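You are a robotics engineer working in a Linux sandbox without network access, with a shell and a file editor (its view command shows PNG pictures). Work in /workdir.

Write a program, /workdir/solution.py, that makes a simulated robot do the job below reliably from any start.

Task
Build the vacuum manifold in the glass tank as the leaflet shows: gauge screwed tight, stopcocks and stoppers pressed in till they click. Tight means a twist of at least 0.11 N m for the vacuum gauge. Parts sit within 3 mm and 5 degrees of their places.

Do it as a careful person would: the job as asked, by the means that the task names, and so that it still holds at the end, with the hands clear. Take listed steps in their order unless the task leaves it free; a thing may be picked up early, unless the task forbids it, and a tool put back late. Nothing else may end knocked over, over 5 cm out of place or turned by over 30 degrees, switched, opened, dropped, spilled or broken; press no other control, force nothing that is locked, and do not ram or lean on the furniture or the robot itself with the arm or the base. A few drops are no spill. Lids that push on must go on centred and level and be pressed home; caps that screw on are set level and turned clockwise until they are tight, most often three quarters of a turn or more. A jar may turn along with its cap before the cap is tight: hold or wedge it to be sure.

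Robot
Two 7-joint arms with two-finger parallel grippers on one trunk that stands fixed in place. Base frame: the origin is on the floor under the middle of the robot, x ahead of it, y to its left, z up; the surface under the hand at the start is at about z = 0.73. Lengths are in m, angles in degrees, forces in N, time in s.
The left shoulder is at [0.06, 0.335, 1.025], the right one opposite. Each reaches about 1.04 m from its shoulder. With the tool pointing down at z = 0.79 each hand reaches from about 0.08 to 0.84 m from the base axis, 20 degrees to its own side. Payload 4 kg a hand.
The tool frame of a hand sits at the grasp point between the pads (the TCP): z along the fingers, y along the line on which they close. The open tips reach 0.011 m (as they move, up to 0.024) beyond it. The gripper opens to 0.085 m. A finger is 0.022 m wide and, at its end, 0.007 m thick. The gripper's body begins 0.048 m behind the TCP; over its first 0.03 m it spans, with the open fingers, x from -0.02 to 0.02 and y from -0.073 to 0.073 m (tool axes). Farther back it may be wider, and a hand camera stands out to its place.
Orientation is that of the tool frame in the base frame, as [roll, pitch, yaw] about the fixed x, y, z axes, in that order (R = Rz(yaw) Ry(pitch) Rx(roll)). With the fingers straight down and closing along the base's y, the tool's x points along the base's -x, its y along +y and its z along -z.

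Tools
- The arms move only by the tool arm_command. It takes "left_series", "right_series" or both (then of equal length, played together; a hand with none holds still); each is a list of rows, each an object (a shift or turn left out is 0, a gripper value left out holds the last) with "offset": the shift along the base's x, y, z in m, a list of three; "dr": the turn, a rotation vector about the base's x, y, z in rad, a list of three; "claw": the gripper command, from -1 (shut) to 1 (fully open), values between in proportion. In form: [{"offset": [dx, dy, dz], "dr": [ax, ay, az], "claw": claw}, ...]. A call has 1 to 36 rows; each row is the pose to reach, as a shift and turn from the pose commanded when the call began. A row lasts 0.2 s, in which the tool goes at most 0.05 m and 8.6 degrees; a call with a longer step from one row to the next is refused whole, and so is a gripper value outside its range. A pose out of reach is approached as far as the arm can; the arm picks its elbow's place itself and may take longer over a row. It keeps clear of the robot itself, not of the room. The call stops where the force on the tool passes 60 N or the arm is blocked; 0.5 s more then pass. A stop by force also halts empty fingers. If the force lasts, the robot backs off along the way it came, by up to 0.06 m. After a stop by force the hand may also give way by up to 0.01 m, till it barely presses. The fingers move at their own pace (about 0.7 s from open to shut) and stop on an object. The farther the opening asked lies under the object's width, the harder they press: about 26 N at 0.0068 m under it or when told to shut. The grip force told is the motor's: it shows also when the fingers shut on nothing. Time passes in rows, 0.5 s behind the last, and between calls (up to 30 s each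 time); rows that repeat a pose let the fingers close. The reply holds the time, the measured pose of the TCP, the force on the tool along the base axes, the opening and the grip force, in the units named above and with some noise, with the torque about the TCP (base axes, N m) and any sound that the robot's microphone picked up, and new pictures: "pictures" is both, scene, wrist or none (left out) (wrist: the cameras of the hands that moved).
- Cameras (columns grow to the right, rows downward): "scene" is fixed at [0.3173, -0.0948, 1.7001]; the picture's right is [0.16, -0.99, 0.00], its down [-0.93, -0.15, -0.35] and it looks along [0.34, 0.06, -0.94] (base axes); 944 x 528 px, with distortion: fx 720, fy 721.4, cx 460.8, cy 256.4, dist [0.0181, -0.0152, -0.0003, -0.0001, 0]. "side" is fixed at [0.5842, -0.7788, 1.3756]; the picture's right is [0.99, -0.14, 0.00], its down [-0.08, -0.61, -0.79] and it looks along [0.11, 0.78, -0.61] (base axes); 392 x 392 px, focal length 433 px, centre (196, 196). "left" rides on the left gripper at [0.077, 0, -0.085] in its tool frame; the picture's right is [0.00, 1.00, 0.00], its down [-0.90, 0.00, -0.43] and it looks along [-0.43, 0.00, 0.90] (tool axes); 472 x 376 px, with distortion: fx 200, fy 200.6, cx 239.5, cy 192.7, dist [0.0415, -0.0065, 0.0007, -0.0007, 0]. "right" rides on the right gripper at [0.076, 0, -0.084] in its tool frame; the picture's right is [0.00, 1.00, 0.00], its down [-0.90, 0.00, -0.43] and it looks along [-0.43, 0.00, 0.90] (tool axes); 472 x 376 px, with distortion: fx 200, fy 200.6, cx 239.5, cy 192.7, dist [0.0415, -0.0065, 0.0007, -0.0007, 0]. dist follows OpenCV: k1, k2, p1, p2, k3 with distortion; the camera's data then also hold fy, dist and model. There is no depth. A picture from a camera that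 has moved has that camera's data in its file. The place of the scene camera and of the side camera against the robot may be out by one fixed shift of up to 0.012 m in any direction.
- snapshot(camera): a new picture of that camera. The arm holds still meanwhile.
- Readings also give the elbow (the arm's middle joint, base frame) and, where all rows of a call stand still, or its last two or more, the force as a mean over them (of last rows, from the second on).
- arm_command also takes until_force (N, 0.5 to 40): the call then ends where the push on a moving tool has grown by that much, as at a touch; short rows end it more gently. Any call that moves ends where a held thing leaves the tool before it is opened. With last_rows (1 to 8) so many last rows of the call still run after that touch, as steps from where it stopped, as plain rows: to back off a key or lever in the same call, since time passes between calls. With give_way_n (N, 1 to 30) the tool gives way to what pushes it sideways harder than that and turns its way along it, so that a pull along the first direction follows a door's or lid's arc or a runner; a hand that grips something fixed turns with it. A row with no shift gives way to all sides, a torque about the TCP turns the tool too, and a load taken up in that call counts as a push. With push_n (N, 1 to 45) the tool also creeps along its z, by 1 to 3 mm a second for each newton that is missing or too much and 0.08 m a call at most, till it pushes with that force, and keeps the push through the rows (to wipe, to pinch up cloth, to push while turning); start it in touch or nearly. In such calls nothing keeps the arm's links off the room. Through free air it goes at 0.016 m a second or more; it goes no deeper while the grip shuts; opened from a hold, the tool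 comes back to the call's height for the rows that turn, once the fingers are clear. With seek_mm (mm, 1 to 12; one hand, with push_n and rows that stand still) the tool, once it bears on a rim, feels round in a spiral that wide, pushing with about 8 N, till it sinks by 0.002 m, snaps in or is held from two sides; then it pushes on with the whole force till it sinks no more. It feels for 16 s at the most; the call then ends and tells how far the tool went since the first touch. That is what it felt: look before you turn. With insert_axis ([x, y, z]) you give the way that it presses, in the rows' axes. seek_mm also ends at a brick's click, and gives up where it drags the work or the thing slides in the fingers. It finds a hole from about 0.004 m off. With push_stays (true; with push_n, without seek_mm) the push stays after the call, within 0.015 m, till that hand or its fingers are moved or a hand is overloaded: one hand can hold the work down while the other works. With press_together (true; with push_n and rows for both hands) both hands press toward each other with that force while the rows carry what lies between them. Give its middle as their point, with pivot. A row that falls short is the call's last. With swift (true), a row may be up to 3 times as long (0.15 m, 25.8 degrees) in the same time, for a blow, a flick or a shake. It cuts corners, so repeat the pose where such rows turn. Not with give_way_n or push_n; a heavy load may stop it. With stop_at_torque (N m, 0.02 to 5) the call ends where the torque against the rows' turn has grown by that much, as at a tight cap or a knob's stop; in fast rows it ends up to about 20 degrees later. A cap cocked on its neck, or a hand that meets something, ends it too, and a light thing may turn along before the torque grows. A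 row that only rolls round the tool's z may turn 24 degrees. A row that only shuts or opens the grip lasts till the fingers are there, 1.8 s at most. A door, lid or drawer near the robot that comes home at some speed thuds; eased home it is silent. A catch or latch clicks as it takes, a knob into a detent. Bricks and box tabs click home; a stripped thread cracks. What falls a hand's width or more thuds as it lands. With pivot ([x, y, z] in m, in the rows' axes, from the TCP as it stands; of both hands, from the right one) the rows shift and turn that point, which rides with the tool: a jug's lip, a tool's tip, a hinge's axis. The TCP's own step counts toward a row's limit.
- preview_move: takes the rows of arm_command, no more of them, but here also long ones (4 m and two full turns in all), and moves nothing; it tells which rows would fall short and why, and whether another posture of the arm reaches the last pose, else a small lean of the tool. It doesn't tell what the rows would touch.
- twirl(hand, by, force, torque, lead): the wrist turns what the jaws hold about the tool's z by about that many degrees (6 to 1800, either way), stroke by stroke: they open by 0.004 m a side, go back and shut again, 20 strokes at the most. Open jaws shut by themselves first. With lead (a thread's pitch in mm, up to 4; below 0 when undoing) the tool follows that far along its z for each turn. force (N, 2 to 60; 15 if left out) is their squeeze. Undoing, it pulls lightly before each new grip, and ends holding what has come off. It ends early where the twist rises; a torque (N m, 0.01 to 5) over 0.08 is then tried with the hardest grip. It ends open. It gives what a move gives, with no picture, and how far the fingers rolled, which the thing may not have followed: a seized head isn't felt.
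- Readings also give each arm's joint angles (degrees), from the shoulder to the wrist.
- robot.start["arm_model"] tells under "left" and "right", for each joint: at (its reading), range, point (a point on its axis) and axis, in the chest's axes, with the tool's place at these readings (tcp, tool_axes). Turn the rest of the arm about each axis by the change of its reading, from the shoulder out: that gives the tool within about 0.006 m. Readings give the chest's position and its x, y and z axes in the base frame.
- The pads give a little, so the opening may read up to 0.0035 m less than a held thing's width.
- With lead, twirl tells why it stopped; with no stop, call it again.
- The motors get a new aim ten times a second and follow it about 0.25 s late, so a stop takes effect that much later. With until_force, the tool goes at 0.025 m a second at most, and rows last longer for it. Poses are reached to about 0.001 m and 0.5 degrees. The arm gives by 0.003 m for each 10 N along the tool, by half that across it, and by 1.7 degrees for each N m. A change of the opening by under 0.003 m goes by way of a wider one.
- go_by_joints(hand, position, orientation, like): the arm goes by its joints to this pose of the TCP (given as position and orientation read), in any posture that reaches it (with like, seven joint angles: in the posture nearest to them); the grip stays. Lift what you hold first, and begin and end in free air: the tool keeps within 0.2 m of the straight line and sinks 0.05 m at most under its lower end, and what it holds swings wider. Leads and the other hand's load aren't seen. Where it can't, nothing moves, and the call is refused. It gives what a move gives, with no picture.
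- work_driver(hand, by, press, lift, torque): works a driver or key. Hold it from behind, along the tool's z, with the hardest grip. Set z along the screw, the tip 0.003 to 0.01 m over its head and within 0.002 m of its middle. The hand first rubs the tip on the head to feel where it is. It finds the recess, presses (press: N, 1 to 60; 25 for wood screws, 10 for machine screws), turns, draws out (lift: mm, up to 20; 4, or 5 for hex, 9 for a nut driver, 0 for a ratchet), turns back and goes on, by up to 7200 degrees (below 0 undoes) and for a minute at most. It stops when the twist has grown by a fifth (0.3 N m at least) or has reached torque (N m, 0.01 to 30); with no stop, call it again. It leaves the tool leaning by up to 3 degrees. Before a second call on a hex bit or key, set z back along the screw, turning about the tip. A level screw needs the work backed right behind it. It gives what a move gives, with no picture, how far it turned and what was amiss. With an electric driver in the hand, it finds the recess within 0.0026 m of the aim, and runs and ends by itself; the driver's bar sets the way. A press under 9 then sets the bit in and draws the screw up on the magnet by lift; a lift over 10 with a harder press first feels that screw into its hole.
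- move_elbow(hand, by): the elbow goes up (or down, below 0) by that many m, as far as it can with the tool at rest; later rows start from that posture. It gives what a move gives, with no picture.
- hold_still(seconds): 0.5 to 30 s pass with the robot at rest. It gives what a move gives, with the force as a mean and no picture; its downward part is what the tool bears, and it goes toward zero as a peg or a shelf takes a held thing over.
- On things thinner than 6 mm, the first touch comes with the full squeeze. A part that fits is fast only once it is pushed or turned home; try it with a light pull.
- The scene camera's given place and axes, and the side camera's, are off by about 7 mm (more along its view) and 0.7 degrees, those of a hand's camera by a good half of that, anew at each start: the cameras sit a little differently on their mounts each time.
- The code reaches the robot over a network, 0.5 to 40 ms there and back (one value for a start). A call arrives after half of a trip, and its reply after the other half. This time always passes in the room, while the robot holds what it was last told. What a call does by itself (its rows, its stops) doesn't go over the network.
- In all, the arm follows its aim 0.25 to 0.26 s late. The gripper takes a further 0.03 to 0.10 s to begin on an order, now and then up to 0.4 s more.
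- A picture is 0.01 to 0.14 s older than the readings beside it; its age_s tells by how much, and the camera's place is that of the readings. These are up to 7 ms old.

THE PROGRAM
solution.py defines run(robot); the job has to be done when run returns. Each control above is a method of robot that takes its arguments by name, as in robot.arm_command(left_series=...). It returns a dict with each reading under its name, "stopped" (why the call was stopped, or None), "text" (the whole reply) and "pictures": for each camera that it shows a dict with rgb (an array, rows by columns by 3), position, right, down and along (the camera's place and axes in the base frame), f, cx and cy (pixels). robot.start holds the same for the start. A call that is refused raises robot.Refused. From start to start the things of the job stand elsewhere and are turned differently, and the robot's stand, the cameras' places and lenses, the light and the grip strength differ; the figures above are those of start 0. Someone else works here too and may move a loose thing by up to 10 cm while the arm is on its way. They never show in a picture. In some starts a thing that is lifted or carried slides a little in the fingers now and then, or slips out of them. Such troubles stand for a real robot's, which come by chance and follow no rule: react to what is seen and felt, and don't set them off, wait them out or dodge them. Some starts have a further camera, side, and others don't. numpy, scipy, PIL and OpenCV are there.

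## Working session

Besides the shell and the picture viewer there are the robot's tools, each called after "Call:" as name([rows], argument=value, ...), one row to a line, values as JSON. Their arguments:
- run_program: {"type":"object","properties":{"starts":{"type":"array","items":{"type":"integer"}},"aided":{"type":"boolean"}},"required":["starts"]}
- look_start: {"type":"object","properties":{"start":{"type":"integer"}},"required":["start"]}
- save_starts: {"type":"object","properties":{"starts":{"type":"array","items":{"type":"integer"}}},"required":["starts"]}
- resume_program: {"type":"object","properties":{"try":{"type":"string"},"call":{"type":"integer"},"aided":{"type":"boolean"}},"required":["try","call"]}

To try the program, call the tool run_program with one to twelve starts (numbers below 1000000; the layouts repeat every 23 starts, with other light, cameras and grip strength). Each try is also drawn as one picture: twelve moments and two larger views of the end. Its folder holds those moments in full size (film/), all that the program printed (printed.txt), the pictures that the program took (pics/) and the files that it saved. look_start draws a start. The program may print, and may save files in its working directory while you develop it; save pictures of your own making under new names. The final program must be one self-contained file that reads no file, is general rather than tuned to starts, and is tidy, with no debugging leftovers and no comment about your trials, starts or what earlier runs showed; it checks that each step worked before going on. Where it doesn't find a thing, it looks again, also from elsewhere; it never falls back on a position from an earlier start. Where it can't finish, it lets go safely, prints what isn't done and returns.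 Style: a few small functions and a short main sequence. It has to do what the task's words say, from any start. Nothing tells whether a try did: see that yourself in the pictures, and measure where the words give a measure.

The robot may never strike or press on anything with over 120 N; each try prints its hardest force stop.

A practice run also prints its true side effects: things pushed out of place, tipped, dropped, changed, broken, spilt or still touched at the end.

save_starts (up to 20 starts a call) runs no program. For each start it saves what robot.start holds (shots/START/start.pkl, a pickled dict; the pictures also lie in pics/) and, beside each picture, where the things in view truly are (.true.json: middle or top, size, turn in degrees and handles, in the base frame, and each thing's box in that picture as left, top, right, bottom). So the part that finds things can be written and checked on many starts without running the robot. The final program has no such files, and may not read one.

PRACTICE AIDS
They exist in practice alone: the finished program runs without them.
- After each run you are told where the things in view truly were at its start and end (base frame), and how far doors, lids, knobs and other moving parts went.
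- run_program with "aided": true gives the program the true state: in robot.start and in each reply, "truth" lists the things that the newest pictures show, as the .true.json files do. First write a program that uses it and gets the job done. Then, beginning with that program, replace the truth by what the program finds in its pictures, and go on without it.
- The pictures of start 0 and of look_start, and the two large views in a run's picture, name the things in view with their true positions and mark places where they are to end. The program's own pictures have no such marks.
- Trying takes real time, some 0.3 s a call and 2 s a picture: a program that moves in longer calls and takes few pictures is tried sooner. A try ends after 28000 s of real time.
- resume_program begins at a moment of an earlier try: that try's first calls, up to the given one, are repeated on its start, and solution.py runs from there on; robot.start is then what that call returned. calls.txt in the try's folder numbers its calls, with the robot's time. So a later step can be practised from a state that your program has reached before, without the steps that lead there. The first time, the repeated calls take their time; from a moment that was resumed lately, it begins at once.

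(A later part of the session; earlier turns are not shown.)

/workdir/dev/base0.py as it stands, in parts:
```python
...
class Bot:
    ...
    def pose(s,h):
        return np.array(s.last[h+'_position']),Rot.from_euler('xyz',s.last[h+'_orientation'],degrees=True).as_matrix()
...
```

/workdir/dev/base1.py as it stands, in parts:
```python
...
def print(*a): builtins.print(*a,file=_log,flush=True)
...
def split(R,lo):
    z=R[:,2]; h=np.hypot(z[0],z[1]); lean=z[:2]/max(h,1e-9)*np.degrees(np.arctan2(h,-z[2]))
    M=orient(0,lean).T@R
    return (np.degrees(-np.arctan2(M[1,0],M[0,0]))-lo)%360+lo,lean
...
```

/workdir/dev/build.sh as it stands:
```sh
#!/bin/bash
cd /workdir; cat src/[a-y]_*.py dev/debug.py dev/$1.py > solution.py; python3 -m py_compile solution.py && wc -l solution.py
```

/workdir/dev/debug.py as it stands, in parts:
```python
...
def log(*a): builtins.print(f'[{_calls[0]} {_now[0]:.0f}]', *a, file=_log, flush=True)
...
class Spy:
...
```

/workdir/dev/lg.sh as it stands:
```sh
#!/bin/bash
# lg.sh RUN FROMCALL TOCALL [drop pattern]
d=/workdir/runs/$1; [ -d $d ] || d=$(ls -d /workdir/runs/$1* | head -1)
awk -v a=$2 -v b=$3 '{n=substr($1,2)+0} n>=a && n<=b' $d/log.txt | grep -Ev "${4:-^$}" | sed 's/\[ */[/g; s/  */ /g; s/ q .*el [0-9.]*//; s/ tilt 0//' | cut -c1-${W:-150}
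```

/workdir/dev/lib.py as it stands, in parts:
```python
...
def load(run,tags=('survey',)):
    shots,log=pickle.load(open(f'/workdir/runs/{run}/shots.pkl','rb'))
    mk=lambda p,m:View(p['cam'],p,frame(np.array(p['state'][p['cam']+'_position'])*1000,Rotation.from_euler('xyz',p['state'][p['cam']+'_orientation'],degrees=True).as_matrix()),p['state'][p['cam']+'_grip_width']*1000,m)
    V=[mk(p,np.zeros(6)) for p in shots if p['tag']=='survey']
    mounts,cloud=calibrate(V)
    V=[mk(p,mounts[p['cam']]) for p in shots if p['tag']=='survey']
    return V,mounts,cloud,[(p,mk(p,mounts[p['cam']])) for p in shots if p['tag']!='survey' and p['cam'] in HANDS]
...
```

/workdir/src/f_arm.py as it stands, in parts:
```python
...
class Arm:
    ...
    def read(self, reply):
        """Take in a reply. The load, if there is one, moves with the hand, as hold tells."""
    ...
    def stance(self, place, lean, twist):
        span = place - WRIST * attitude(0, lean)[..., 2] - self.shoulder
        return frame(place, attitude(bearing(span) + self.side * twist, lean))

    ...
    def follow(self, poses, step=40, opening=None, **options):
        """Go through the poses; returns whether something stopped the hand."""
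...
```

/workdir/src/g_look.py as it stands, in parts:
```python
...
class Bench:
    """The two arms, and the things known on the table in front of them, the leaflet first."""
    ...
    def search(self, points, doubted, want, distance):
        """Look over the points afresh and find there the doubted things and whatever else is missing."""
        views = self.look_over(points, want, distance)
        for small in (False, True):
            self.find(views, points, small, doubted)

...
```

```bash
cd /workdir; cat src/b_model.py; ls runs | tail -8; nproc
```

```text
# ---------------------------------------------------------------- shapes of the parts

Solid = namedtuple('Solid', 'round middle half colour')
UNSEEN = ('glass', 'bevel')
CLEAR = (*UNSEEN, 'tube')
DIRECTIONS = unit(heading(np.arange(300) * 137.5) + Z * np.tan(np.arcsin(np.linspace(-0.997, 0.997, 300)))[:, None])


def rod(width, low, high, colour):
    return Solid(True, Z * (low + high) / 2, np.array([width, width, high - low]) / 2, colour)


def block(length, width, low, high, colour, x=0, y=0):
    return Solid(False, np.array([x, y, (low + high) / 2]), np.array([length, width, high - low]) / 2, colour)


def walls(length, width, thick, low, high, colour):
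    return [part for s in (-1, 1) for part in (
        block(length, thick, low, high, colour, y=s * (width - thick) / 2),
        block(thick, width, low, high, colour, x=s * (length - thick) / 2))]


def distance_to(solid, points):
    out = np.abs(points - solid.middle)
    if solid.round:
        out = np.stack([norm(out[..., :2]), out[..., 2]], -1) - solid.half[1:]
    else:
        out = out - solid.half
    return norm(np.maximum(out, 0)) + np.minimum(out.max(-1), 0)


def ray_hit(solid, origin, rays):
    """How far along each ray it enters the solid; infinite for a miss."""
    o, d = origin - solid.middle, np.where(np.abs(rays) < 1e-9, 1e-9, rays)
    enter, leave = (-np.sign(d) * solid.half - o) / d, (np.sign(d) * solid.half - o) / d
    enter, leave = enter.max(-1), leave.min(-1)
    if solid.round:
        a, b = np.sum(d[:, :2] ** 2, -1), d[:, :2] @ o[:2]
        root = np.sqrt(np.maximum(b * b - a * (o[:2] @ o[:2] - solid.half[0] ** 2), 0))
        enter, leave = np.maximum(enter, (-b - root) / a), np.minimum(leave, (-b + root) / a)
    return np.where((enter < leave) & (enter > 0), enter, np.inf)


def ring(radius, step):
    return heading(np.linspace(0, 360, max(8, int(6.3 * radius / step)), endpoint=False))


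def edges_of(solid, step):
    """Rows of a point on an edge and the outward normals of the two faces that meet there."""
    if solid.round:
        return [(solid.middle + out * solid.half + Z * s * solid.half, out, Z * s)
                for s in (-1, 1) for out in ring(solid.half[0], step)]
    rows = []
    for (a, b, along), s, t in itertools.product(((X, Y, Z), (Y, Z, X), (Z, X, Y)), (-1, 1), (-1, 1)):
        for u in spread(-1, 1, step / (solid.half @ along))[1:-1]:
            rows.append((solid.middle + (s * a + t * b + u * along) * solid.half, s * a, t * b))
    return rows


def skin_of(solid, step):
    """Rows of a point on the surface and the outward normal there."""
    if solid.round:
        sides = [(solid.middle + (out + Z * u) * solid.half, out) for out in ring(solid.half[0], step)
                 for u in spread(-1, 1, step / solid.half[2])]
        return sides + [(solid.middle + (out * r + Z * s) * solid.half, Z * s) for s in (-1, 1)
                        for r in spread(0, 1, step / solid.half[0])[1:] for out in ring(r * solid.half[0], step)]
    cells = lattice(*[spread(-1, 1, step / half) for half in solid.half])
    return [(solid.middle + cell * solid.half, out) for out in np.r_[np.eye(3), -np.eye(3)]
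            for cell in cells[cells @ out > 0.999]]


class Shape:
    """Solids stacked along z from the foot, and holes (x, y, z, width) that show as circles."""

    def __init__(self, solids, holes=()):
        self.solids, self.holes = solids, np.reshape(holes, (-1, 4))
        self.opaque = [s for s in solids if s.colour not in CLEAR]
        self.height = max(s.middle[2] + s.half[2] for s in solids)
        self.middle = Z * self.height / 2
        self.radius = max(norm(np.abs(s.middle - self.middle) + s.half * [1, not s.round, 1]) for s in solids)
        self.small = self.radius < 50
        drawn = [s for s in solids if s.colour not in UNSEEN]
        point, a, b = np.moveaxis([row for s in drawn for row in edges_of(s, 2 if self.small else 5)], 1, 0)
        real = self.outside(point + (a - b) * 0.2, drawn) & self.outside(point + (b - a) * 0.2, drawn)
        rims = [(hole[:3] + out * hole[3] / 2, np.cross(Z, out)) for hole in self.holes for out in ring(hole[3] / 2, 3)]
        self.edges = np.concatenate([np.stack([point, np.cross(a, b)], 1)[real], np.reshape(rims, (-1, 2, 3))])
        rows = [(s.colour, *row) for s in solids for row in skin_of(s, 2.5 if self.small else 4)]
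        colours, point, out = map(np.array, zip(*rows))
        bare = self.outside(point + out * 0.2, solids)
        self.skin, self.normals, self.colours = point[bare], out[bare], colours[bare]
        telling = ~np.isin(self.colours, (*UNSEEN, 'frit'))
        for hole in self.holes:
            telling &= (norm(self.skin[:, :2] - hole[:2]) > hole[3] / 2 + 0.5) | (self.skin[:, 2] < hole[2] - 0.1)
        some = np.random.default_rng(0).permutation(np.flatnonzero(telling))[:300]
        self.patches, self.patch_normals, self.patch_colours = self.skin[some], self.normals[some], self.colours[some]

    @staticmethod
    def outside(points, solids):
        return np.all([distance_to(s, points) > 0 for s in solids], 0)

    def facing(self):
        """For each of DIRECTIONS, how much of each patch shows from there."""
        return np.array([np.maximum(self.patch_normals @ way, 0) * ~hidden(way * 400, self.patches, [Thing('', frame(), self)])
                         for way in DIRECTIONS])

    def outline(self, eye):
        """Points and directions of the edges, with the flanks of round solids as seen from the eye."""
        side = unit(np.cross(Z, eye))
        flanks = [(s.middle + (side * sign + Z * u) * s.half, Z) for s in self.solids if s.round
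                  for sign in (-1, 1) for u in spread(-1, 1, 2 / s.half[2])[1:-1]]
        return np.moveaxis(np.concatenate([self.edges, np.reshape(flanks, (-1, 2, 3))]), 1, 0)


def cartridge(colour):
    return Shape([rod(5.6, 0, 11.2, 'tube'), rod(14, 10, 11.2, 'bevel'), rod(16, 11.2, 27.5, 'frit'),
                  rod(16, 27.5, 61.5, 'tube'), rod(19.2, 61.5, 69.8, colour)], [(0, 0, 69.8, 12.4)])


PORTS = (-73, -40, 40, 73)
STAND_ROW = (-54, -18, 18, 54)
STANDS = {'tube stand': 3.5, 'parts stand': 6.7}
CARTRIDGES = ('orange', 'green', 'purple', 'yellow')
SHAPES = {
    'tank': Shape([block(220, 96, 0, 4, 'navy'), *walls(190, 60, 7, 4, 96, 'glass')]),
    'rack': Shape([block(173, 42.4, 0, 46, 'blue'), rod(14, 46, 79.5, 'blue')], [(x, 0, 46, 16.7) for x in PORTS]),
    'gasket': Shape([*walls(190, 60, 10.5, 6, 11, 'dark'), *walls(175, 45, 3, 0, 6, 'dark')]),
    'cover': Shape([block(190, 60, 5, 18, 'white'), block(167, 37, 0, 5, 'white')],
                   [(x, 0, 18, 6) for x in (0, *PORTS)]),
    'tube stand': Shape([block(148.5, 112, 0, 27, 'grey')], [(x, y, 27, 17) for y in (-28, 28) for x in STAND_ROW]),
    'parts stand': Shape([block(148.5, 111, 0, 15, 'grey')],
                         [(x, y, 15, d) for y, d in ((-4.2, 12.6), (-39.2, 6)) for x in STAND_ROW] + [(0, 38, 15, 6)]),
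    'tube': Shape([rod(12, 0, 4.5, 'bevel'), rod(16, 4.5, 75, 'tube')]),
    'gauge': Shape([rod(5.6, 0, 8, 'brass'), rod(13.2, 8, 20, 'brass'), rod(32, 20, 23.3, 'dark'),
                    rod(37.7, 23.3, 39.6, 'dark'), rod(33.8, 39.6, 40, 'white')]),
    'stopcock': Shape([rod(5.6, 0, 9, 'white'), rod(14.5, 9, 33, 'white'), block(3.5, 7, 11.8, 22.2, 'red', y=-9.2)],
                      [(0, 0, 33, 6.6)]),
    'stopper': Shape([rod(10.4, 0, 1.3, 'bevel'), rod(11, 1.3, 8.2, 'dark'), rod(16, 7, 8.2, 'bevel'), rod(17.7, 8.2, 18.6, 'dark')]),
    **{colour: cartridge(colour) for colour in CARTRIDGES},
}


class Hull:
    """A shape that is only ever in the way: its solids and points on them."""
    small, holes = False, ()

    def __init__(self, solids, steps):
        self.solids = self.opaque = solids
        skin = np.array([point for s, step in zip(solids, steps) for point, _ in skin_of(s, step)])
        self.skin = np.unique(skin[np.min([distance_to(s, skin) for s in solids], 0) > -0.1].round(1), axis=0)
        self.middle = (self.skin.min(0) + self.skin.max(0)) / 2
        self.radius = norm(self.skin - self.middle).max()


def fingertip(opening):
    """How far the tips reach beyond the tool's origin."""
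    return np.sqrt(57.5 ** 2 - (opening / 2 - 5.7) ** 2) - 33


@functools.cache
def hand_shape(opening):
    tip = fingertip(opening)
    fingers = [block(width, thick, tip - 38, tip - back, 'hand', y=side * (opening + thick) / 2)
               for width, thick, back in ((22, 7.5, 0), (16, 13, 7), (28, 22, 30)) for side in (-1, 1)]
    body = [block(40, opening + 66, tip - 60, tip - 36, 'hand'), block(40, max(128, opening + 62), -101, tip - 55, 'hand'),
            block(24, 40, -120, -79, 'hand', x=-47), block(39, 30, -115, -80, 'hand', x=81.5),
            block(88, 92, -166, -141, 'hand', x=44), rod(76, -141, -95, 'hand'), rod(94, -360, -141, 'hand')]
    return Hull(fingers + body, [4] * 6 + [8] + [10] * 3 + [14, 14, 20])


class Thing:
    def __init__(self, kind, pose, shape=None):
        self.kind, self.pose, self.shape = kind, pose, shape or SHAPES[kind]
        self.score, self.exact, self.seat = 1, True, None

    @property
    def base(self):
        """The thing that this one has been fitted to."""
        return self.seat and self.seat.footing

    @property
    def skin(self):
        return apply(self.pose, self.shape.skin)

    @property
    def middle(self):
        return apply(self.pose, self.shape.middle)

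    def hits(self, eye, rays, solids):
        """For each of these solids, how far from the eye each ray enters it."""
        eye, rays = local(self.pose, eye), rays @ self.pose[:3, :3]
        return np.reshape([ray_hit(s, eye, rays) for s in solids], (len(solids), len(rays)))


def hidden(eye, points, things):
    """Which of the points the things hide from the eye."""
    rays, far = unit(points - eye), norm(points - eye)
    result = np.zeros(len(points), bool)
    for thing in things:
        near = norm(np.cross(rays, thing.middle - eye)) < thing.shape.radius
        if near.any():
            result[near] |= (thing.hits(eye, rays[near], thing.shape.opaque) < far[near] - 0.7).any(0)
    return result


MARKS = {'gauge': [('white', Z * 40, 32), ('dark', Z * 30, 36), ('brass', Z * 11, 12)],
         'stopcock': [('white', Z * 25, 13), ('red', [0, -10, 17], 7)],
         'stopper': [('dark', Z * 12, 18)], 'tube': [('tube', Z * 37, 18)],
         **{colour: [(colour, Z * 66, 16)] for colour in CARTRIDGES}}
TABLE = 730


def spins(kind, step=15):
    """The turns about its own axis at which a part looks different."""
    return frame(axes=turn(np.outer(range(0, 360 if kind == 'stopcock' else 1, step), Z)))


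def set_down(kind, axes):
    return frame(Z * -(SHAPES[kind].skin @ axes[2]).min(), axes)


@functools.cache
def resting_poses(kind):
    """The ways in which a small part can rest on a level surface at z = 0."""
    poses = [set_down(kind, turn(X * lean) @ spin[:3, :3]) for lean in (0, 180) for spin in spins(kind)]
    rolls = (70, 125, 180, 235, 290) if kind == 'stopcock' else (0,)
    for lean, roll, angle in itertools.product((65, 90) if kind == 'gauge' else (90,), rolls, range(0, 360, 15)):
        poses.append(set_down(kind, turn(Z * angle) @ turn(X * lean) @ turn(Z * roll)))
    return poses


def homes(stand, kind, play=10):
    """The poses, in the stand's frame, in which such a part can stand in its holes with at most this play."""
    skin, poses = SHAPES[kind].skin, []
    for x, y, top, width in stand.shape.holes if stand.kind in STANDS else ():
        out = norm(skin[:, :2]) * 2
        stem = skin[out > width, 2].min(initial=top)
        if stem > 3 and width - out[skin[:, 2] < stem].max() < play:
            poses.append(frame((x, y, max(top - stem, STANDS[stand.kind]))))
    return poses


def family(kind):
    return 'cartridge' if kind in CARTRIDGES else kind


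def support(point, things):
    """The height of the surface under a point."""
    falls = [t.hits(point + Z * 5, -Z[None], t.shape.opaque).min(initial=np.inf) for t in things
             if not t.shape.small and t.kind != 'leaflet']
    return max(TABLE, point[2] + 5 - min(falls, default=np.inf))


def overlap(a, b):
    """Whether a takes up room that b has, leaving aside b's holes."""
    if norm(a.middle - b.middle) > a.shape.radius + b.shape.radius:
        return False
    points = local(b.pose, apply(a.pose, a.shape.skin - a.shape.normals * 2))
    inside = np.min([distance_to(s, points) for s in b.shape.solids], 0) < 0
    for hole in b.shape.holes[:0 if b.shape.small else None]:
        inside &= norm(points[:, :2] - hole[:2]) > hole[3] / 2 + 1
    return inside.mean() > 0.06


def motions(shifts=(), turns=()):
    """Rows of a shift and a turn: the ways in which a fit may move a thing, each as long as is usual for it."""
    return np.array([[*shift, 0, 0, 0] for shift in shifts] + [[0, 0, 0, *turning] for turning in turns], float)


def slack_of(thing):
    """The motions of a thing that rests where it is."""
    axis = thing.pose[:3, 2]
    spin = axis * 15 * (thing.kind == 'stopcock' or not thing.shape.small)
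    if abs(axis[2]) > 0.99:
        return motions([X * 10, Y * 10], [spin])
    return motions([X * 10, Y * 10, Z], [Z * 20, np.cross(Z, axis) * 8, spin])
034_start8
035_start0
035_start14
035_start18
035_start4
035_start5
035_start7
036_start0
2
```

```bash
cd /workdir; grep -nE " r (go_|arm).* q " runs/035_start5/log.txt | sed 's/\[ */[/g; s/  */ /g; s/ w [0-9.]* F.*Mz [-0-9.]*//' | cut -c1-170 | tail -42; grep -E "REFUSED| go_" runs/035_start5/log.txt | cut -c1-250
```

```text
1:[1 3] r arm 12 p [329.2 -459.7 1010.4] q [-45 2 -20 111 0 66 120] el 1.45
17:[17 35] r arm 10 p [481.7 -227.8 948.2] q [-13 27 -38 96 19 62 132] el 1.4
21:[21 40] r arm 13 p [587.7 -100.4 946.3] q [9 27 -17 97 12 31 49] el 1.4
23:[23 43] r arm 11 p [608.9 -50.8 945.3] q [57 32 30 98 10 22 -40] el 1.38
27:[27 47] r arm 10 p [560.3 -100.3 940.3] q [63 37 43 88 -3 51 -99] el 1.36
29:[30 52] r arm 10 p [651.2 228.9 895.4] q [31 61 1 49 -50 50 -74] el 1.23
31:[33 55] r arm 14 p [739.6 -230.1 901.8] q [37 68 40 39 8 80 -56] el 1.18
35:[39 61] r arm 15 p [330.5 -459.9 1009.5] q [-1 0 25 112 0 66 -18] el 1.44
43:[50 76] r arm 11 p [500. -374.1 937.8] q [0 27 31 100 -38 66 -73] el 1.4
45:[53 81] r arm 19 p [668.3 -327.8 912.1] q [7 34 8 89 0 35 20] el 1.38
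46:[54 85] r arm 19 p [832.6 -286. 892. ] q [17 56 2 62 51 44 108] el 1.26
48:[57 89] r arm 15 p [329.5 -458.8 1007. ] q [-28 1 -2 113 0 65 120] el 1.45
263:[235 426] r arm 17 p [897.1 -316.1 873.2] q [17 65 16 44 27 44 27] el 1.2
267:[237 443] r arm 17 p [332.1 -462.1 1010.8] q [-11 1 14 112 0 66 43] el 1.44
444:[370 635] r arm 18 p [642.1 -120.7 871.3] q [5 55 12 69 -56 76 -76] el 1.26
446:[373 638] r arm 12 p [609.8 -45.7 894. ] q [26 39 11 84 -32 45 -26] el 1.35
454:[379 647] r arm 12 p [557.1 -228. 838.9] q [26 41 33 93 -36 55 -69] el 1.34
470:[391 664] r arm 10 until_force=7 p [706.4 -26.1 864.4] q [29 66 31 30 -36 85 -102] el 1.19
473:[393 669] r arm 22 until_force=15 p [703.9 -26.4 856.6] q [22 78 56 1 -65 103 -113] el 1.11 right hand out of reach, approached as far as the arm can: row 14 (row 14:
477:[396 677] r arm 27 until_force=15 p [705.4 -25.2 853. ] q [33 70 57 31 -60 90 -97] el 1.16
487:[402 688] r arm 16 p [329. -459.1 1007.1] q [54 0 82 114 0 66 -16] el 1.44
594:[494 858] r arm 17 p [643.6 -282.2 841.5] q [172 -68 120 59 69 98 33] el 1.18
606:[504 870] r arm 19 p [655.8 -186.6 877.2] q [175 -76 90 58 90 109 54] el 1.13 right hand out of reach, approached as far as the arm can: row 7 (row 7: joint 1 at its 
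610:[506 871] r arm 21 until_force=7 p [656.4 -181.3 878.7] q [175 -75 91 59 89 107 55] el 1.13 right hand out of reach, approached as far as the arm can: row 1 (row 1: j
612:[507 872] r arm 19 until_force=7 p [656.6 -175.1 877.7] q [175 -74 93 61 87 105 56] el 1.14 right hand out of reach, approached as far as the arm can: row 2 (row 2: j
613:[508 873] r arm 23 until_force=7 p [657.5 -173.9 877.6] q [175 -73 95 61 86 104 57] el 1.15 right hand out of reach, approached as far as the arm can: row 1 (row 1: j
614:[509 873] r arm 29 p [657.4 -173.2 877.8] q [175 -73 95 61 86 104 57] el 1.15 right hand out of reach, approached as far as the arm can: row 1 (row 1: joint 1 at its 
615:[510 874] r arm 29 p [658.3 -171.9 877.8] q [175 -73 95 60 86 104 57] el 1.15 right hand out of reach, approached as far as the arm can: row 1 (row 1: joint 1 at its 
616:[511 875] r arm 29 p [657.9 -170.5 878.3] q [175 -73 95 61 86 103 57] el 1.15 right hand out of reach, approached as far as the arm can: row 1 (row 1: joint 1 at its 
617:[512 876] r arm 35 until_force=2.5 p [659.1 -169.6 877.4] q [175 -73 94 62 87 103 57] el 1.15 right hand out of reach, approached as far as the arm can: row 4 (row 4:
618:[513 877] r arm 35 until_force=2.5 p [659.4 -168.7 877.6] q [175 -73 94 62 86 103 58] el 1.15 right hand out of reach, approached as far as the arm can: row 1 (row 1:
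619:[514 878] r arm 36 until_force=2.5 p [659.3 -167.5 877.5] q [175 -73 94 62 87 103 58] el 1.15 right hand out of reach, approached as far as the arm can: row 1 (row 1:
622:[516 885] r arm 33 until_force=3 p [657.3 -167.6 772.9] q [174 -81 99 67 91 95 53] el 1.09 stopped in row 28 (right hand): the force on the tool change
625:[519 891] r arm 14 p [330.2 -459.5 1009.7] q [97 -57 58 113 47 100 1] el 1.26
[16 32]    l go_ 0 p [ 329.8  461.2 1008.1] w 85.2 F [-0.8, -0.4, 0.3] Mz -0.01
[234 422]    l go_ 0 p [ 330.9  462.3 1009.1] w 38.0 F [-0.7, -1.7, 0.7] Mz 0.0
[403 693]    r go_ 0 p [ 328.6 -459.2 1007.1] w 82.8 F [0.1, -0.9, 0.7] Mz -0.01
[514 878] REFUSED arm_command the rows must be a list of 1 to 36 entries
[520 899]    r go_ 0 p [ 330.3 -459.4 1010.1] w 29.5 F [-0.4, -0.3, -0.2] Mz 0.01
```

```bash
cd /workdir; cat src/d_find.py
```

```text
# ---------------------------------------------------------------- finding things

HUES = {'orange': (5, 7, 0.7), 'yellow': (19, 8, 0.6), 'green': (112, 30, 0.3), 'purple': (-119, 25, 0.3),
        'red': (-24, 14, 0.35), 'blue': (180, 20, 0.55), 'brass': (13, 10, 0.55)}
CLASSES = ('dark', 'white', 'grey', 'navy', *HUES, 'table', 'tube')
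CELL = 3


def tones(rgb):
    """Lightness, yellowness and greenness, on a log scale."""
    red, green, blue = np.moveaxis(np.log(rgb + 4), -1, 0)
    return np.stack([(red + green + blue) / 3, red - blue, green - (red + blue) / 2], -1)


def table_tone(samples, guess):
    for _ in range(3):
        alike = (np.abs(samples - guess) < [0.5, 0.07, 0.04]).all(-1)
        guess = np.median(samples[alike], 0) if alike.sum() > 200 else guess
    return guess


def usual_table_tone(views):
    """The table is the yellowest of the large surfaces in front of the robot."""
    ground = lattice(spread(400, 850, 6), spread(-300, 350, 6), [TABLE])
    samples = np.concatenate([tones(sample(v.smooth, v.pixels(ground)[v.sees(v.pixels(ground))])) for v in views])
    return table_tone(samples, np.median(samples[samples[:, 1] > np.percentile(samples[:, 1], 65)], 0))


def classify(view, usual):
    """For each pixel, how well it suits each of CLASSES."""
    tone = tones(view.smooth)
    light, yellow, green = np.moveaxis(tone - np.float32(table_tone(tone[view.valid][::5], usual)), -1, 0)
    strength, hue = np.hypot(yellow + 0.13, green + 0.04), np.degrees(np.arctan2(green + 0.04, yellow + 0.13))
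    plain = ramp(strength, 0.45, 0.3)
    layers = [plain * ramp(np.clip(-1.5 * yellow, 0, 0.3) - light, 0.42, 0.62),
              plain * ramp(light - yellow, 0.25, 0.42),
              plain * ramp(yellow, -0.06, -0.14) * ramp(np.abs(light), 0.5, 0.3),
              ramp(yellow, -0.14, -0.24) * ramp(light, -0.05, -0.2) * ramp(strength, 0.8, 0.6)]
    for middle, width, least in HUES.values():
        layers.append(ramp(strength, least * 0.6, least) * ramp(np.abs((hue - middle + 180) % 360 - 180), width * 1.5, width * 0.7))
    layers.append(ramp(np.abs(yellow - 0.03), 0.13, 0.08) * ramp(np.abs(green), 0.06, 0.04) * ramp(light, -0.7, -0.5))
    layers.append(np.maximum(layers[1], layers[2]))
    view.classes = np.uint8(np.stack(layers, -1) * 255)


def backdrop(view, things):
    """For each pixel, the height at which its ray meets one of the things (infinite on the hand), and its
    classes of colour, of which those that this thing explains count for little."""
    rows, columns = view.valid.shape
    rays = view.rays(lattice(np.arange(0.5, rows, 2), np.arange(0.5, columns, 2))[:, ::-1])
    far, explained = np.full(len(rays), 1e4), np.zeros((len(rays), len(CLASSES)), np.uint8)
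    for thing in things:
        near = np.flatnonzero(norm(np.cross(rays, thing.middle - view.eye)) < thing.shape.radius)
        for solid, hit in zip(thing.shape.opaque, thing.hits(view.eye, rays[near], thing.shape.opaque)):
            first = near[hit < far[near]]
            far[first] = hit[hit < far[near]]
            explained[first] = np.isin(CLASSES, (*CLASSES[:4], 'tube') if thing.kind == 'leaflet' else solid.colour)
        points = local(thing.pose, view.eye + rays[near] * far[near, None])
        for hole in thing.shape.holes:
            explained[near[norm(points - hole[:3]) < hole[3] / 2 + 1], CLASSES.index('dark')] = 1
    heights = np.float32(np.where(far < 1e4, view.eye[2] + rays[:, 2] * far, 0))
    heights, explained = (cv2.resize(cv2.dilate(a.reshape((rows + 1) // 2, (columns + 1) // 2, -1), np.ones((2, 2))),
                                     (columns, rows), interpolation=cv2.INTER_NEAREST) for a in (heights, explained))
    return np.where(view.valid, heights, 1e4), np.minimum(view.classes, 255 - 165 * explained)


class Search:
    """Looks for things in a set of views, round the given points and among the things known (the leaflet first)."""

    def __init__(self, views, points, known):
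        self.views, self.known = views, known
        xs, ys = (np.arange(low - 45, high + 45, CELL) for low, high in zip(points.min(0)[:2], points.max(0)))
        self.ground = lattice(xs, ys, [0]).reshape(len(xs), -1, 3)
        self.backdrops, self.levels = {view: backdrop(view, known) for view in views}, {}

    def likely(self, points):
        """Parts are seldom beside the table."""
        return 1 - 0.2 * ramp(np.abs(local(table_frame(self.known[0]), points)[..., 0]), TABLE_HALF + 5, TABLE_HALF + 30)

    def votes(self, z):
        """For each cell at this height, the share of the views that show each class there."""
        if z not in self.levels:
            total = count = 0
            for view, (heights, classes) in self.backdrops.items():
                pixels = np.float32(view.pixels(self.ground + Z * z))
                seen = cv2.remap(np.float32(heights < z + 1), pixels, None, cv2.INTER_NEAREST)
                total, count = total + cv2.remap(classes, pixels, None, cv2.INTER_NEAREST) * seen[..., None], count + seen
            self.levels[z] = np.float16(total / 255 / np.maximum(count, min(2.5, len(self.views)))[..., None])
        return self.levels[z]

    def likeness(self, kind, poses, views):
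        """For each pose: the share of the shape's surface that the views show in its colour, and that area."""
        shape, poses = SHAPES[kind], np.array(poses)
        points = np.einsum('mij,kj->mki', poses[:, :3, :3], shape.patches) + poses[:, None, :3, 3]
        normals = np.einsum('mij,kj->mki', poses[:, :3, :3], shape.patch_normals)
        colours = np.array([CLASSES.index(c) for c in shape.patch_colours])
        weights = np.where(np.isin(shape.patch_colours, ('white', 'grey', 'navy')), normals[..., 2] > 0.3, 1.0)
        weights *= np.where(shape.patch_colours == 'tube', 0.3, np.where(shape.patch_colours == 'red', 3, 1))
        good = area = 0
        for view in views:
            pixels = np.rint(np.clip(view.pixels(points), 0, np.array(view.valid.shape[::-1]) - 1)).astype(int)
            row, column = pixels[..., 1], pixels[..., 0]
            facing = shape.facing[np.argmax(local(poses, view.eye) @ DIRECTIONS.T, 1)] * weights
            heights, classes = self.backdrops[view]
            facing *= heights[row, column] < points[..., 2] + 1
            good, area = good + np.sum(facing * classes[row, column, colours], 1) / 255, area + facing.sum(1)
        return good / (area + 1), area

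    def judge(self, kind, pose, views, reaches):
        """The thing fitted to the views from this pose on, with a score from 0 to 1."""
        thing = Thing(kind, pose)
        edges = fit(thing, views, self.known, slack_of(thing), reaches)
        like = self.likeness(kind, [thing.pose], views)[0][0]
        thing.score = edges * ramp(like, 0.05, 0.55) * (1 - 0.1 * (tilt(pose) > 1)) * self.likely(thing.middle)
        return thing

    def large_candidates(self, kind):
        """Match the outline of the top face, at every turn, with the votes for its colour."""
        solid = SHAPES[kind].solids[0]
        top = solid.middle[2] + solid.half[2]
        votes = np.float32(self.votes(TABLE + top)[..., CLASSES.index(solid.colour)])
        span = np.arange(-44, 45) * CELL
        best, turns = np.full(votes.shape, -1.0), np.zeros(votes.shape)
        for angle in range(0, 180, 3):
            points = lattice(span, span, [top - 1]) @ turn(Z * angle)
            away = np.min([distance_to(s, points) for s in SHAPES[kind].opaque], 0).reshape(len(span), -1)
            inside, around = away < 0, (away > 1) & (away < 12)
            match = cv2.filter2D(votes, -1, np.float32(inside / inside.sum() - around / around.sum()),
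                                 borderType=cv2.BORDER_CONSTANT)
            turns[match > best], best = angle, np.maximum(best, match)
        for cell in summits(best, 15, 0.2, 3):
            place = self.ground[cell] + Z * TABLE
            views = nearest_views(self.views, place + Z * top, self.known, 8)
            for flip in (0, 180) if kind == 'parts stand' else (0,):
                if views:
                    yield self.judge(kind, frame(place, turn(Z * (turns[cell] + flip))), views, (8, 5, 3, 2, 1.5))

    def blobs(self, colour, width):
        heights = TABLE + np.arange(7, 140, 7)
        votes = np.float32([self.votes(z)[..., CLASSES.index(colour)] for z in heights])
        blur = np.array([0.5, width / CELL / 3.5, width / CELL / 3.5])
        contrast = ndimage.gaussian_filter(votes, blur) - 0.7 * ndimage.gaussian_filter(votes, blur * [1, 2.5, 2.5])
        cells = summits(contrast * self.likely(self.ground) ** 3, (5, 5, 5), 0.1, 60)
        return [self.ground[cell[1:]] + Z * heights[cell[0]] for cell in cells]

    def guesses(self, kind):
        """Poses in which the part rests with one of its marks on a blob of that colour, blob by blob."""
        resting = np.array(resting_poses(kind))
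        for colour, mark, width in MARKS[kind]:
            options = []
            for blob in self.blobs(colour, width):
                floor = TABLE if kind == 'tube' else support(blob, self.known)
                poses = shifted(resting, (blob - apply(resting, mark)) * [1, 1, 0] + Z * floor)
                options.append(poses[np.abs(apply(poses, mark)[:, 2] - blob[2]) < 14 + width / 4])
            yield from [poses for poses in options if len(poses)][:20]

    def small_candidates(self, kind):
        groups = [(stand.pose @ pose[None], 4 * (kind != 'tube')) for stand in self.known for pose in homes(stand, kind)]
        for poses, doubt in groups + [(poses, 6) for poses in self.guesses(kind)]:
            views = nearest_views(self.views, apply(poses[0], SHAPES[kind].middle * 1.5), self.known, 6)
            order = self.ranked(kind, poses, views) if views else poses[:0]
            for pose in [*order[tilt(order) < 1][:1], *order[tilt(order) > 1][:4]]:
                pose = self.ranked(kind, shifted(pose, lattice(*[spread(-doubt, doubt, 2)] * 2, [0])), views)[0]
                pose = self.ranked(kind, pose @ spins(kind), views)[0]
                if self.likeness(kind, [pose], views)[0][0] > 0.4:
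                    thing = self.judge(kind, pose, views, (3, 2, 1.5))
                    yield thing
                    if thing.score > 0.8:
                        break

    def ranked(self, kind, poses, views):
        share, area = self.likeness(kind, poses, views)
        return poses[np.argsort((0.4 - share) * area)]

    def find(self, wanted):
        """The best of the candidates for the wanted kinds (a list with repeats) that leave room for each other."""
        wanted, found = list(wanted), []
        candidates = [thing for kind in dict.fromkeys(wanted)
                      for thing in (self.small_candidates if SHAPES[kind].small else self.large_candidates)(kind)]
        for thing in sorted(candidates, key=lambda t: -t.score):
            if thing.score > 0.4 and thing.kind in wanted and not any(overlap(thing, t) for t in self.known + found):
                wanted.remove(thing.kind)
                follow_lever(thing, nearest_views(self.views, thing.middle, self.known, 4), self.known, slack_of(thing))
                found.append(thing)
        return found


def faces_back(tank, views):
    """Whether the white lettering, which marks the tank's front, is on the side of +y rather than of -y."""
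    def lettering(side):
        strips = [apply(tank.pose, lattice(spread(-half, half, 2), side * spread(35, 43, 1), [4])) for half in (38, 100)]
        middle, whole = (np.array([tones(sample(v.smooth, v.pixels(strip)))[:, 0] for v in views]) for strip in strips)
        return np.median(middle.mean(1) - np.median(whole, 1))

    views = [view for view in views if view.sees(view.pixels(tank.skin)).mean() > 0.8] or views
    return lettering(1) > lettering(-1)


def summits(values, size, least, count):
    cells = np.argwhere((values == ndimage.maximum_filter(values, size)) & (values > least))
    return sorted(map(tuple, cells), key=lambda cell: -values[cell])[:count]


def lever_match(stopcock, view, things, angles):
    """For each of these turns of a stopcock, by how many pixels the red outweighs the rest where its lever would be."""
    middle = apply(stopcock.pose, Z * 17)
    far = local(view.pose, middle)[2]
    span = np.arange(-16, 17, 0.6) * view.lens[0, 0] / far
    pixels = view.pixels(middle) + lattice(span, span)
    rays = view.rays(pixels)
    red = sample(view.classes, pixels)[:, CLASSES.index('red')] / 255
    worth = (red - 0.35) * view.shows(view.eye + rays * (norm(middle - view.eye) - 12), things) * (span[1] - span[0]) ** 2
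    hits = [Thing('stopcock', stopcock.pose @ spin).hits(view.eye, rays, stopcock.shape.solids)
            for spin in frame(axes=turn(np.outer(angles, Z)))]
    return np.array([worth @ (lever < np.min(body, 0)) for *body, lever in hits])


def follow_lever(thing, views, things, slack, pads=None):
    """Turn a stopcock about its axis to where the views show its lever, and note whether they do so clearly."""
    if thing.kind == 'stopcock':
        angles = np.arange(-72, 73, 4)
        match = sum(lever_match(thing, view, things, angles) for view in views) - np.abs(angles) / 20
        best = angles[np.argmax(match)]
        thing.exact = match.max() > max(match[np.abs(angles - best) > 15].max(), 0) + 8
        if thing.exact:
            thing.pose = thing.pose @ frame(axes=turn(Z * best))
            thing.score = max(thing.score, fit(thing, views, things, slack, (2, 1.5, 1.5), pads))
```

```bash
cd /workdir; python3 - <<'E'
import pickle,sys
sys.path.insert(0,'dev')
shots,_=pickle.load(open('runs/035_start5/shots.pkl','rb'))
last=None
for s in shots:
    q=s['state']['right_joint angles']
    if 395<s['call']<510 and q!=last:
        if last is None or max(abs(a-b) for a,b in zip(q,last))>2: print(s['call'],s['cam'],q,s['state']['right_elbow'])
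        last=q
E
grep -h -A1 -E " go_ " runs/03[45]*/log.txt | grep -c go_; python3 - <<'E'
import pickle
s=pickle.load(open('/workdir/shots/0/start.pkl','rb'))
for j in s['arm_model']['right'].get('joints',[]) if isinstance(s['arm_model']['right'],dict) else []: print(j)
print(s['arm_model']['right'] if not isinstance(s['arm_model']['right'],dict) else list(s['arm_model']['right']))
E
bash dev/lg.sh 035_start5 486 496 | cut -c1-200; grep -E "^\[(49[0-4]) " runs/035_start5/log.txt | grep " r arm" | cut -c1-300
```

```text
401 right [33.3, 67.8, 56.7, 29.4, -58.7, 93.1, -99.4] [0.3904, -0.1227, 1.179]
406 left [67.1, -1.7, 93.6, 114.2, 2.1, 65.8, -19.2] [0.0689, -0.3401, 1.4472]
495 right [172.8, -68.4, 120.2, 59.4, 69.6, 98.4, 33.7] [0.4487, -0.3655, 1.1849]
497 right [172.6, -71.3, 120.7, 60.9, 71.0, 95.6, 32.7] [0.4562, -0.3663, 1.1634]
505 right [175.3, -76.6, 90.0, 58.5, 90.2, 109.4, 54.1] [0.4704, -0.3522, 1.1318]
47
['at', 'range', 'point', 'axis', 'slides', 'tcp', 'tool_axes']
[486 843] l arm 3 push_n=5 p [703. 24.9 886.1] w 37.9 F [-0.8, 1.1, 5.0] Mz 0.19
[486 843] twist 0.18
[487 844] l arm 3 push_n=5 p [702.9 25.1 886.1] w 37.9 F [-2.0, 1.2, 4.5] Mz 0.18
[487 844] twist 0.16
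[488 845] l arm 3 push_n=5 p [702.8 25.1 886. ] w 37.9 F [-0.3, -0.2, 4.3] Mz 0.53
[488 845] twist 0.52
[489 846] l arm 1 p [702.6 25.2 885.8] w 53.6 F [0.0, 0.2, 0.3] Mz 0.02
[490 848] l arm 5 p [703. 26.1 922. ] w 53.6 F [-0.4, -0.1, -0.7] Mz 0.03
[490 848] CHECKPOINT 490
[491 854] l arm 16 p [329.2 457.5 1010.4] w 53.6 F [1.0, 0.0, 0.2] Mz -0.02
[492 854] preview right hand would fall short: row 18, 19, 20, 21, 22, 23 (row 18: joint 6 at its end (1 is at the shoulder); short by 0.008 m and 0.0
[493 854] MOVE stopcock [641.2 -287.4 746.5] 0 right 5.1 lean 25 open 36.5 36.5 to seat
[494 858] r arm 17 p [643.6 -282.2 841.5] w 35.8 F [-0.3, -0.1, -0.4] Mz 0.0
[495 858] snap 99 right
[495 858] seen * stopcock 0.87 was 0.79 [0.3 0.4 0. ] 0.9 T?
[496 860] r arm 4 p [642.5 -279.5 804.9] w 35.8 F [0.7, 0.2, -0.5] Mz 0.01
[494 858]    r arm 17 p [ 643.6 -282.2  841.5] w 35.8 F [-0.3, -0.1, -0.4] Mz 0.0 q [172 -68 120  59  69  98  33] el 1.18
```

```bash
cd /workdir; python3 - <<'E'
import re,glob,numpy as np
Q=[];P=[]
for f in sorted(glob.glob('runs/03[345]*/log.txt')):
    for l in open(f):
        m=re.search(r' ([lr]) arm .*? p \[([^\]]*)\].* q \[([^\]]*)\]',l)
        if m:
            q=np.array(m.group(3).split(),float);p=np.array(m.group(2).split(),float)
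            Q.append(q);P.append(p)
Q=np.array(Q);P=np.array(P)
park=(abs(P[:,0]-330)<6)&(abs(abs(P[:,1])-460)<6)
np.set_printoptions(precision=0,suppress=True,linewidth=200)
print(len(Q),park.sum())
for name,S in (('park',Q[park]),('other',Q[~park])):
    print(name); print(np.percentile(S,[0,0.3,1,5,50,95,99,99.7,100],axis=0))
print(Q[park][np.argsort(-abs(Q[park][:,2]+10))[:25]])
import pickle
s=pickle.load(open('/workdir/shots/0/start.pkl','rb'))
print(s['arm_model']['right']['range'],s['arm_model']['left']['range'])
E
```

```text
3162 440
park
[[-96. -63. -92. 110. -23.  65. -96.]
 [-96. -59. -85. 110. -12.  65. -71.]
 [-95.  -4. -83. 110.  -6.  65. -21.]
 [-57.   0. -32. 111.   0.  65. -19.]
 [-11.   1.  14. 112.   0.  66.  17.]
 [ 45.   3.  70. 113.   2.  67. 121.]
 [ 63.  15.  97. 114.  18.  70. 122.]
 [ 98.  21. 100. 114.  48. 103. 122.]
 [102.  23. 105. 114.  49. 108. 122.]]
other
[[ -70.  -81.  -76.    1.  -83.    9. -148.]
 [ -46.  -73.  -65.    5.  -71.   17. -120.]
 [ -31.   11.  -56.   24.  -60.   21. -116.]
 [ -13.   26.  -39.   29.  -45.   30. -102.]
 [  20.   54.    4.   54.   -4.   70.    6.]
 [  54.   67.   44.  111.   46.   89.  138.]
 [  73.   72.   68.  122.   67.  101.  154.]
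 [ 175.   76.   95.  126.   86.  117.  158.]
 [ 175.   92.  120.  134.   91.  118.  175.]]
[[ 52.  23. 105. 113. -23.  74.  15.]
 [ 63.   8. 100. 114.  -9.  67.   9.]
 [ 58.  12.  99. 113. -13.  69.  10.]
 [ 63.   8.  99. 114.  -8.  67.  46.]
 [ 59.  10.  98. 113. -11.  68.  12.]
 [ 64.   3.  95. 114.  -3.  66. -12.]
 [ 59.   3.  91. 113.  -3.  66. -11.]
 [ 58.   0.  86. 114.   0.  65. -16.]
 [ 60.  -2.  85. 114.   2.  65. -20.]
 [ 55.   0.  83. 113.   0.  66. -17.]
 [ 61.  -5.  83. 113.   6.  67. -25.]
 [ 54.   1.  83. 113.  -1.  66. -15.]
 [ 54.   0.  82. 114.   0.  66. -16.]
 [ 60.  -5.  82. 113.   6.  67. -24.]
 [ 50.   0.  77. 114.   0.  65. -18.]
 [ 48.   0.  77. 113.   0.  66. -16.]
 [ 49.   0.  76. 114.   0.  66. -10.]
 [ 46.   2.  76. 113.  -2.  66.  31.]
 [ 45.   0.  73. 113.   0.  66. -16.]
 [-96.  23. -92. 110.  24.  71.  75.]
 [ 44.   0.  72. 113.   0.  66. -17.]
 [ 46.  -1.  72. 114.   1.  66. -19.]
 [ 43.  -1.  70. 114.   1.  66.  41.]
 [ 45.  -1.  70. 113.   1.  66.  -8.]
 [ 41.   0.  69. 114.   0.  66. -17.]]
[[-175.0, 175.0], [-126.0, 126.0], [-175.0, 175.0], [2.0, 145.0], [-175.0, 175.0], [-117.0, 117.0], [-175.0, 175.0]] [[-175.0, 175.0], [-126.0, 126.0], [-175.0, 175.0], [2.0, 145.0], [-175.0, 175.0], [-117.0, 117.0], [-175.0, 175.0]]
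```

```bash
cd /workdir; sed -n 1,200p src/e_room.py; cat > dev/e11.py <<'E'

def run(robot):
    spy = Spy(robot); b = Bench(spy)
    def show(t, a): print(t, a.hand[0], np.int_(a.joints), a.pose[:3, 3].round(), _now[0])
    def gbj(a, like):
        angles = Rotation.from_matrix(a.pose[:3, :3]).as_euler('xyz', degrees=True)
        try: a.read(spy.go_by_joints(hand=a.hand, position=list(a.pose[:3, 3] / 1000), orientation=list(angles), like=like))
        except spy.Refused as e: print('refused', e)
    for a in b.arms:
        for place in ([400, 560 * a.side, 1010], [430, 520 * a.side, 1000]):
            a.follow([a.stance(np.array(place), 0 * Z, 160)]); show('park', a)
            for weird in ([70, 30, 90, 100, -20, 70, 0], [160, -40, 120, 90, 50, 100, 30], [-96, 30, -92, 100, 24, 71, 0]):
                gbj(a, weird); show(' weird', a)
                gbj(a, [-a.side * 0 - 30, 17, 0, 95, 0, 68, a.joints[6]]); show('  reset', a)
            gbj(a, [70, 30, 90, 100, -20, 70, 0]); show(' weird', a)
            a.read(spy.move_elbow(hand=a.hand, by=0.3)); show('  elbow', a)
E
bash dev/build.sh e11
```

```text
# ---------------------------------------------------------------- what is in the way

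LEAFLET = Hull([Solid(False, np.array([0, 177, -3]), np.array([213, 173, 5]), 'white')], [4])
TABLE_HALF = 345
NEVER = 1000


def shown(views, points, colour):
    """How far the views that see each of the points show this class of colour there."""
    seen = np.array([view.sees(view.pixels(points)) for view in views])
    values = np.array([sample(view.classes, view.pixels(points))[:, CLASSES.index(colour)] for view in views])
    return np.sum(values * seen, 0) / np.maximum(seen.sum(0), 1) / 255


def find_leaflet(views, cloud):
    """The leaning plane that holds the most features; its sides are where the table shows again."""
    points = cloud[(cloud[:, 2] > TABLE + 15) & (cloud[:, 2] < TABLE + 400) & (norm(cloud[:, :2]) < 1200)]
    a, b, c = points[np.random.default_rng(0).integers(len(points), size=(3, 600))]
    normals = unit(np.cross(b - a, c - a))
    near = np.abs(np.einsum('kij,kj->ki', points - a[:, None], normals)) < 4
    points = points[near[np.argmax(near.sum(1) * (np.abs(np.abs(normals[:, 2]) - 0.5) < 0.3))]]
    middle = points.mean(0)
    normal = np.linalg.svd(points - middle, full_matrices=False)[2][2]
    across = unit(np.cross(Z, normal * np.sign(normal[2])))
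    up = np.cross(normal * np.sign(normal[2]), across)
    pose = frame(middle - up * (middle[2] - TABLE) / up[2], np.column_stack([across, up, np.cross(across, up)]))
    steps = np.arange(-300, 301)
    table = shown(views, apply(pose, lattice(steps, [12], [0])), 'table')
    beside = np.convolve(table, np.r_[np.ones(25), -np.ones(25), np.zeros(370), -np.ones(25), np.ones(25)], 'same')
    return Thing('leaflet', shifted(pose, across * steps[240 + np.argmax(beside[240:-240])]), LEAFLET)


def table_frame(leaflet):
    """At the middle of the leaflet's foot: x along it, y away from the reader."""
    across = leaflet.pose[:3, 0]
    return frame(leaflet.pose[:3, 3], np.column_stack([across, np.cross(Z, across), Z]))


def table_points(leaflet, step):
    """Points on the table and a little beyond it, but for those under the leaflet."""
    points = lattice(spread(-TABLE_HALF - 50, TABLE_HALF + 50, step), spread(-380, 190, step), [15])
    return apply(table_frame(leaflet), points[(points[:, 1] < -5) | (np.abs(points[:, 0]) > 225)])


def surroundings(leaflet):
    """Heights for a Relief: the wall behind the table, and that with room for other people's things beside it."""
    cells = lattice(*map(np.arange, Relief.SIZE), [0]) * Relief.STEP + [*Relief.CORNER, 0]
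    across, back, _ = local(table_frame(leaflet), cells).T
    out, wall = np.abs(across) - TABLE_HALF, TABLE + 2000 * (back > 205)
    beside = wall + 160 * ramp(out, 20, 60) + 180 * ramp(out, 110, 200) * (cells[:, 0] > 530)
    return wall.reshape(Relief.SIZE), beside.reshape(Relief.SIZE)


class Relief:
    """The height of what stands in each cell of the floor plan, grown sideways by each of MARGINS."""
    MARGINS, CROWDING = (0, 2, 4, 8, 14), np.array([NEVER, 6, 2.5, 1, 0.3, 0])
    STEP, CORNER, SIZE = 2, np.array([0, -800]), (620, 800)

    def __init__(self, things, floor=TABLE):
        heights, points = np.full(self.SIZE, floor, np.float32), np.concatenate([thing.skin for thing in things])
        np.maximum.at(heights.reshape(-1), self.cells(points), np.float32(points[:, 2]))
        heights = cv2.morphologyEx(heights, cv2.MORPH_CLOSE, np.ones((3, 3)))
        discs = [np.uint8(norm(lattice(*[spread(-m, m, self.STEP)] * 2)) < m + 1).reshape(m + 1, -1) for m in self.MARGINS]
        self.layers = np.array([cv2.dilate(heights, disc).reshape(-1) for disc in discs])

    def cells(self, points):
        row, column = (np.clip(np.int32((points[..., i] - self.CORNER[i]) / self.STEP + 0.5), 0, self.SIZE[i] - 1)
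                       for i in (0, 1))
        return row * self.SIZE[1] + column

    def depth(self, points, margin=14):
        """How far the points would have to rise to pass over everything with this margin."""
        return np.max(self.layers[self.MARGINS.index(margin)][self.cells(points)] - points[..., 2], -1)

    def crowding(self, points):
        """What speaks against lowering the points to where they are: the more, the closer they pass to things."""
        cells, heights = self.cells(points), np.float32(points[..., 2])
        return self.CROWDING[sum(np.max(layer[cells] - heights, -1) < -1.5 for layer in self.layers)]
2003 solution.py
```

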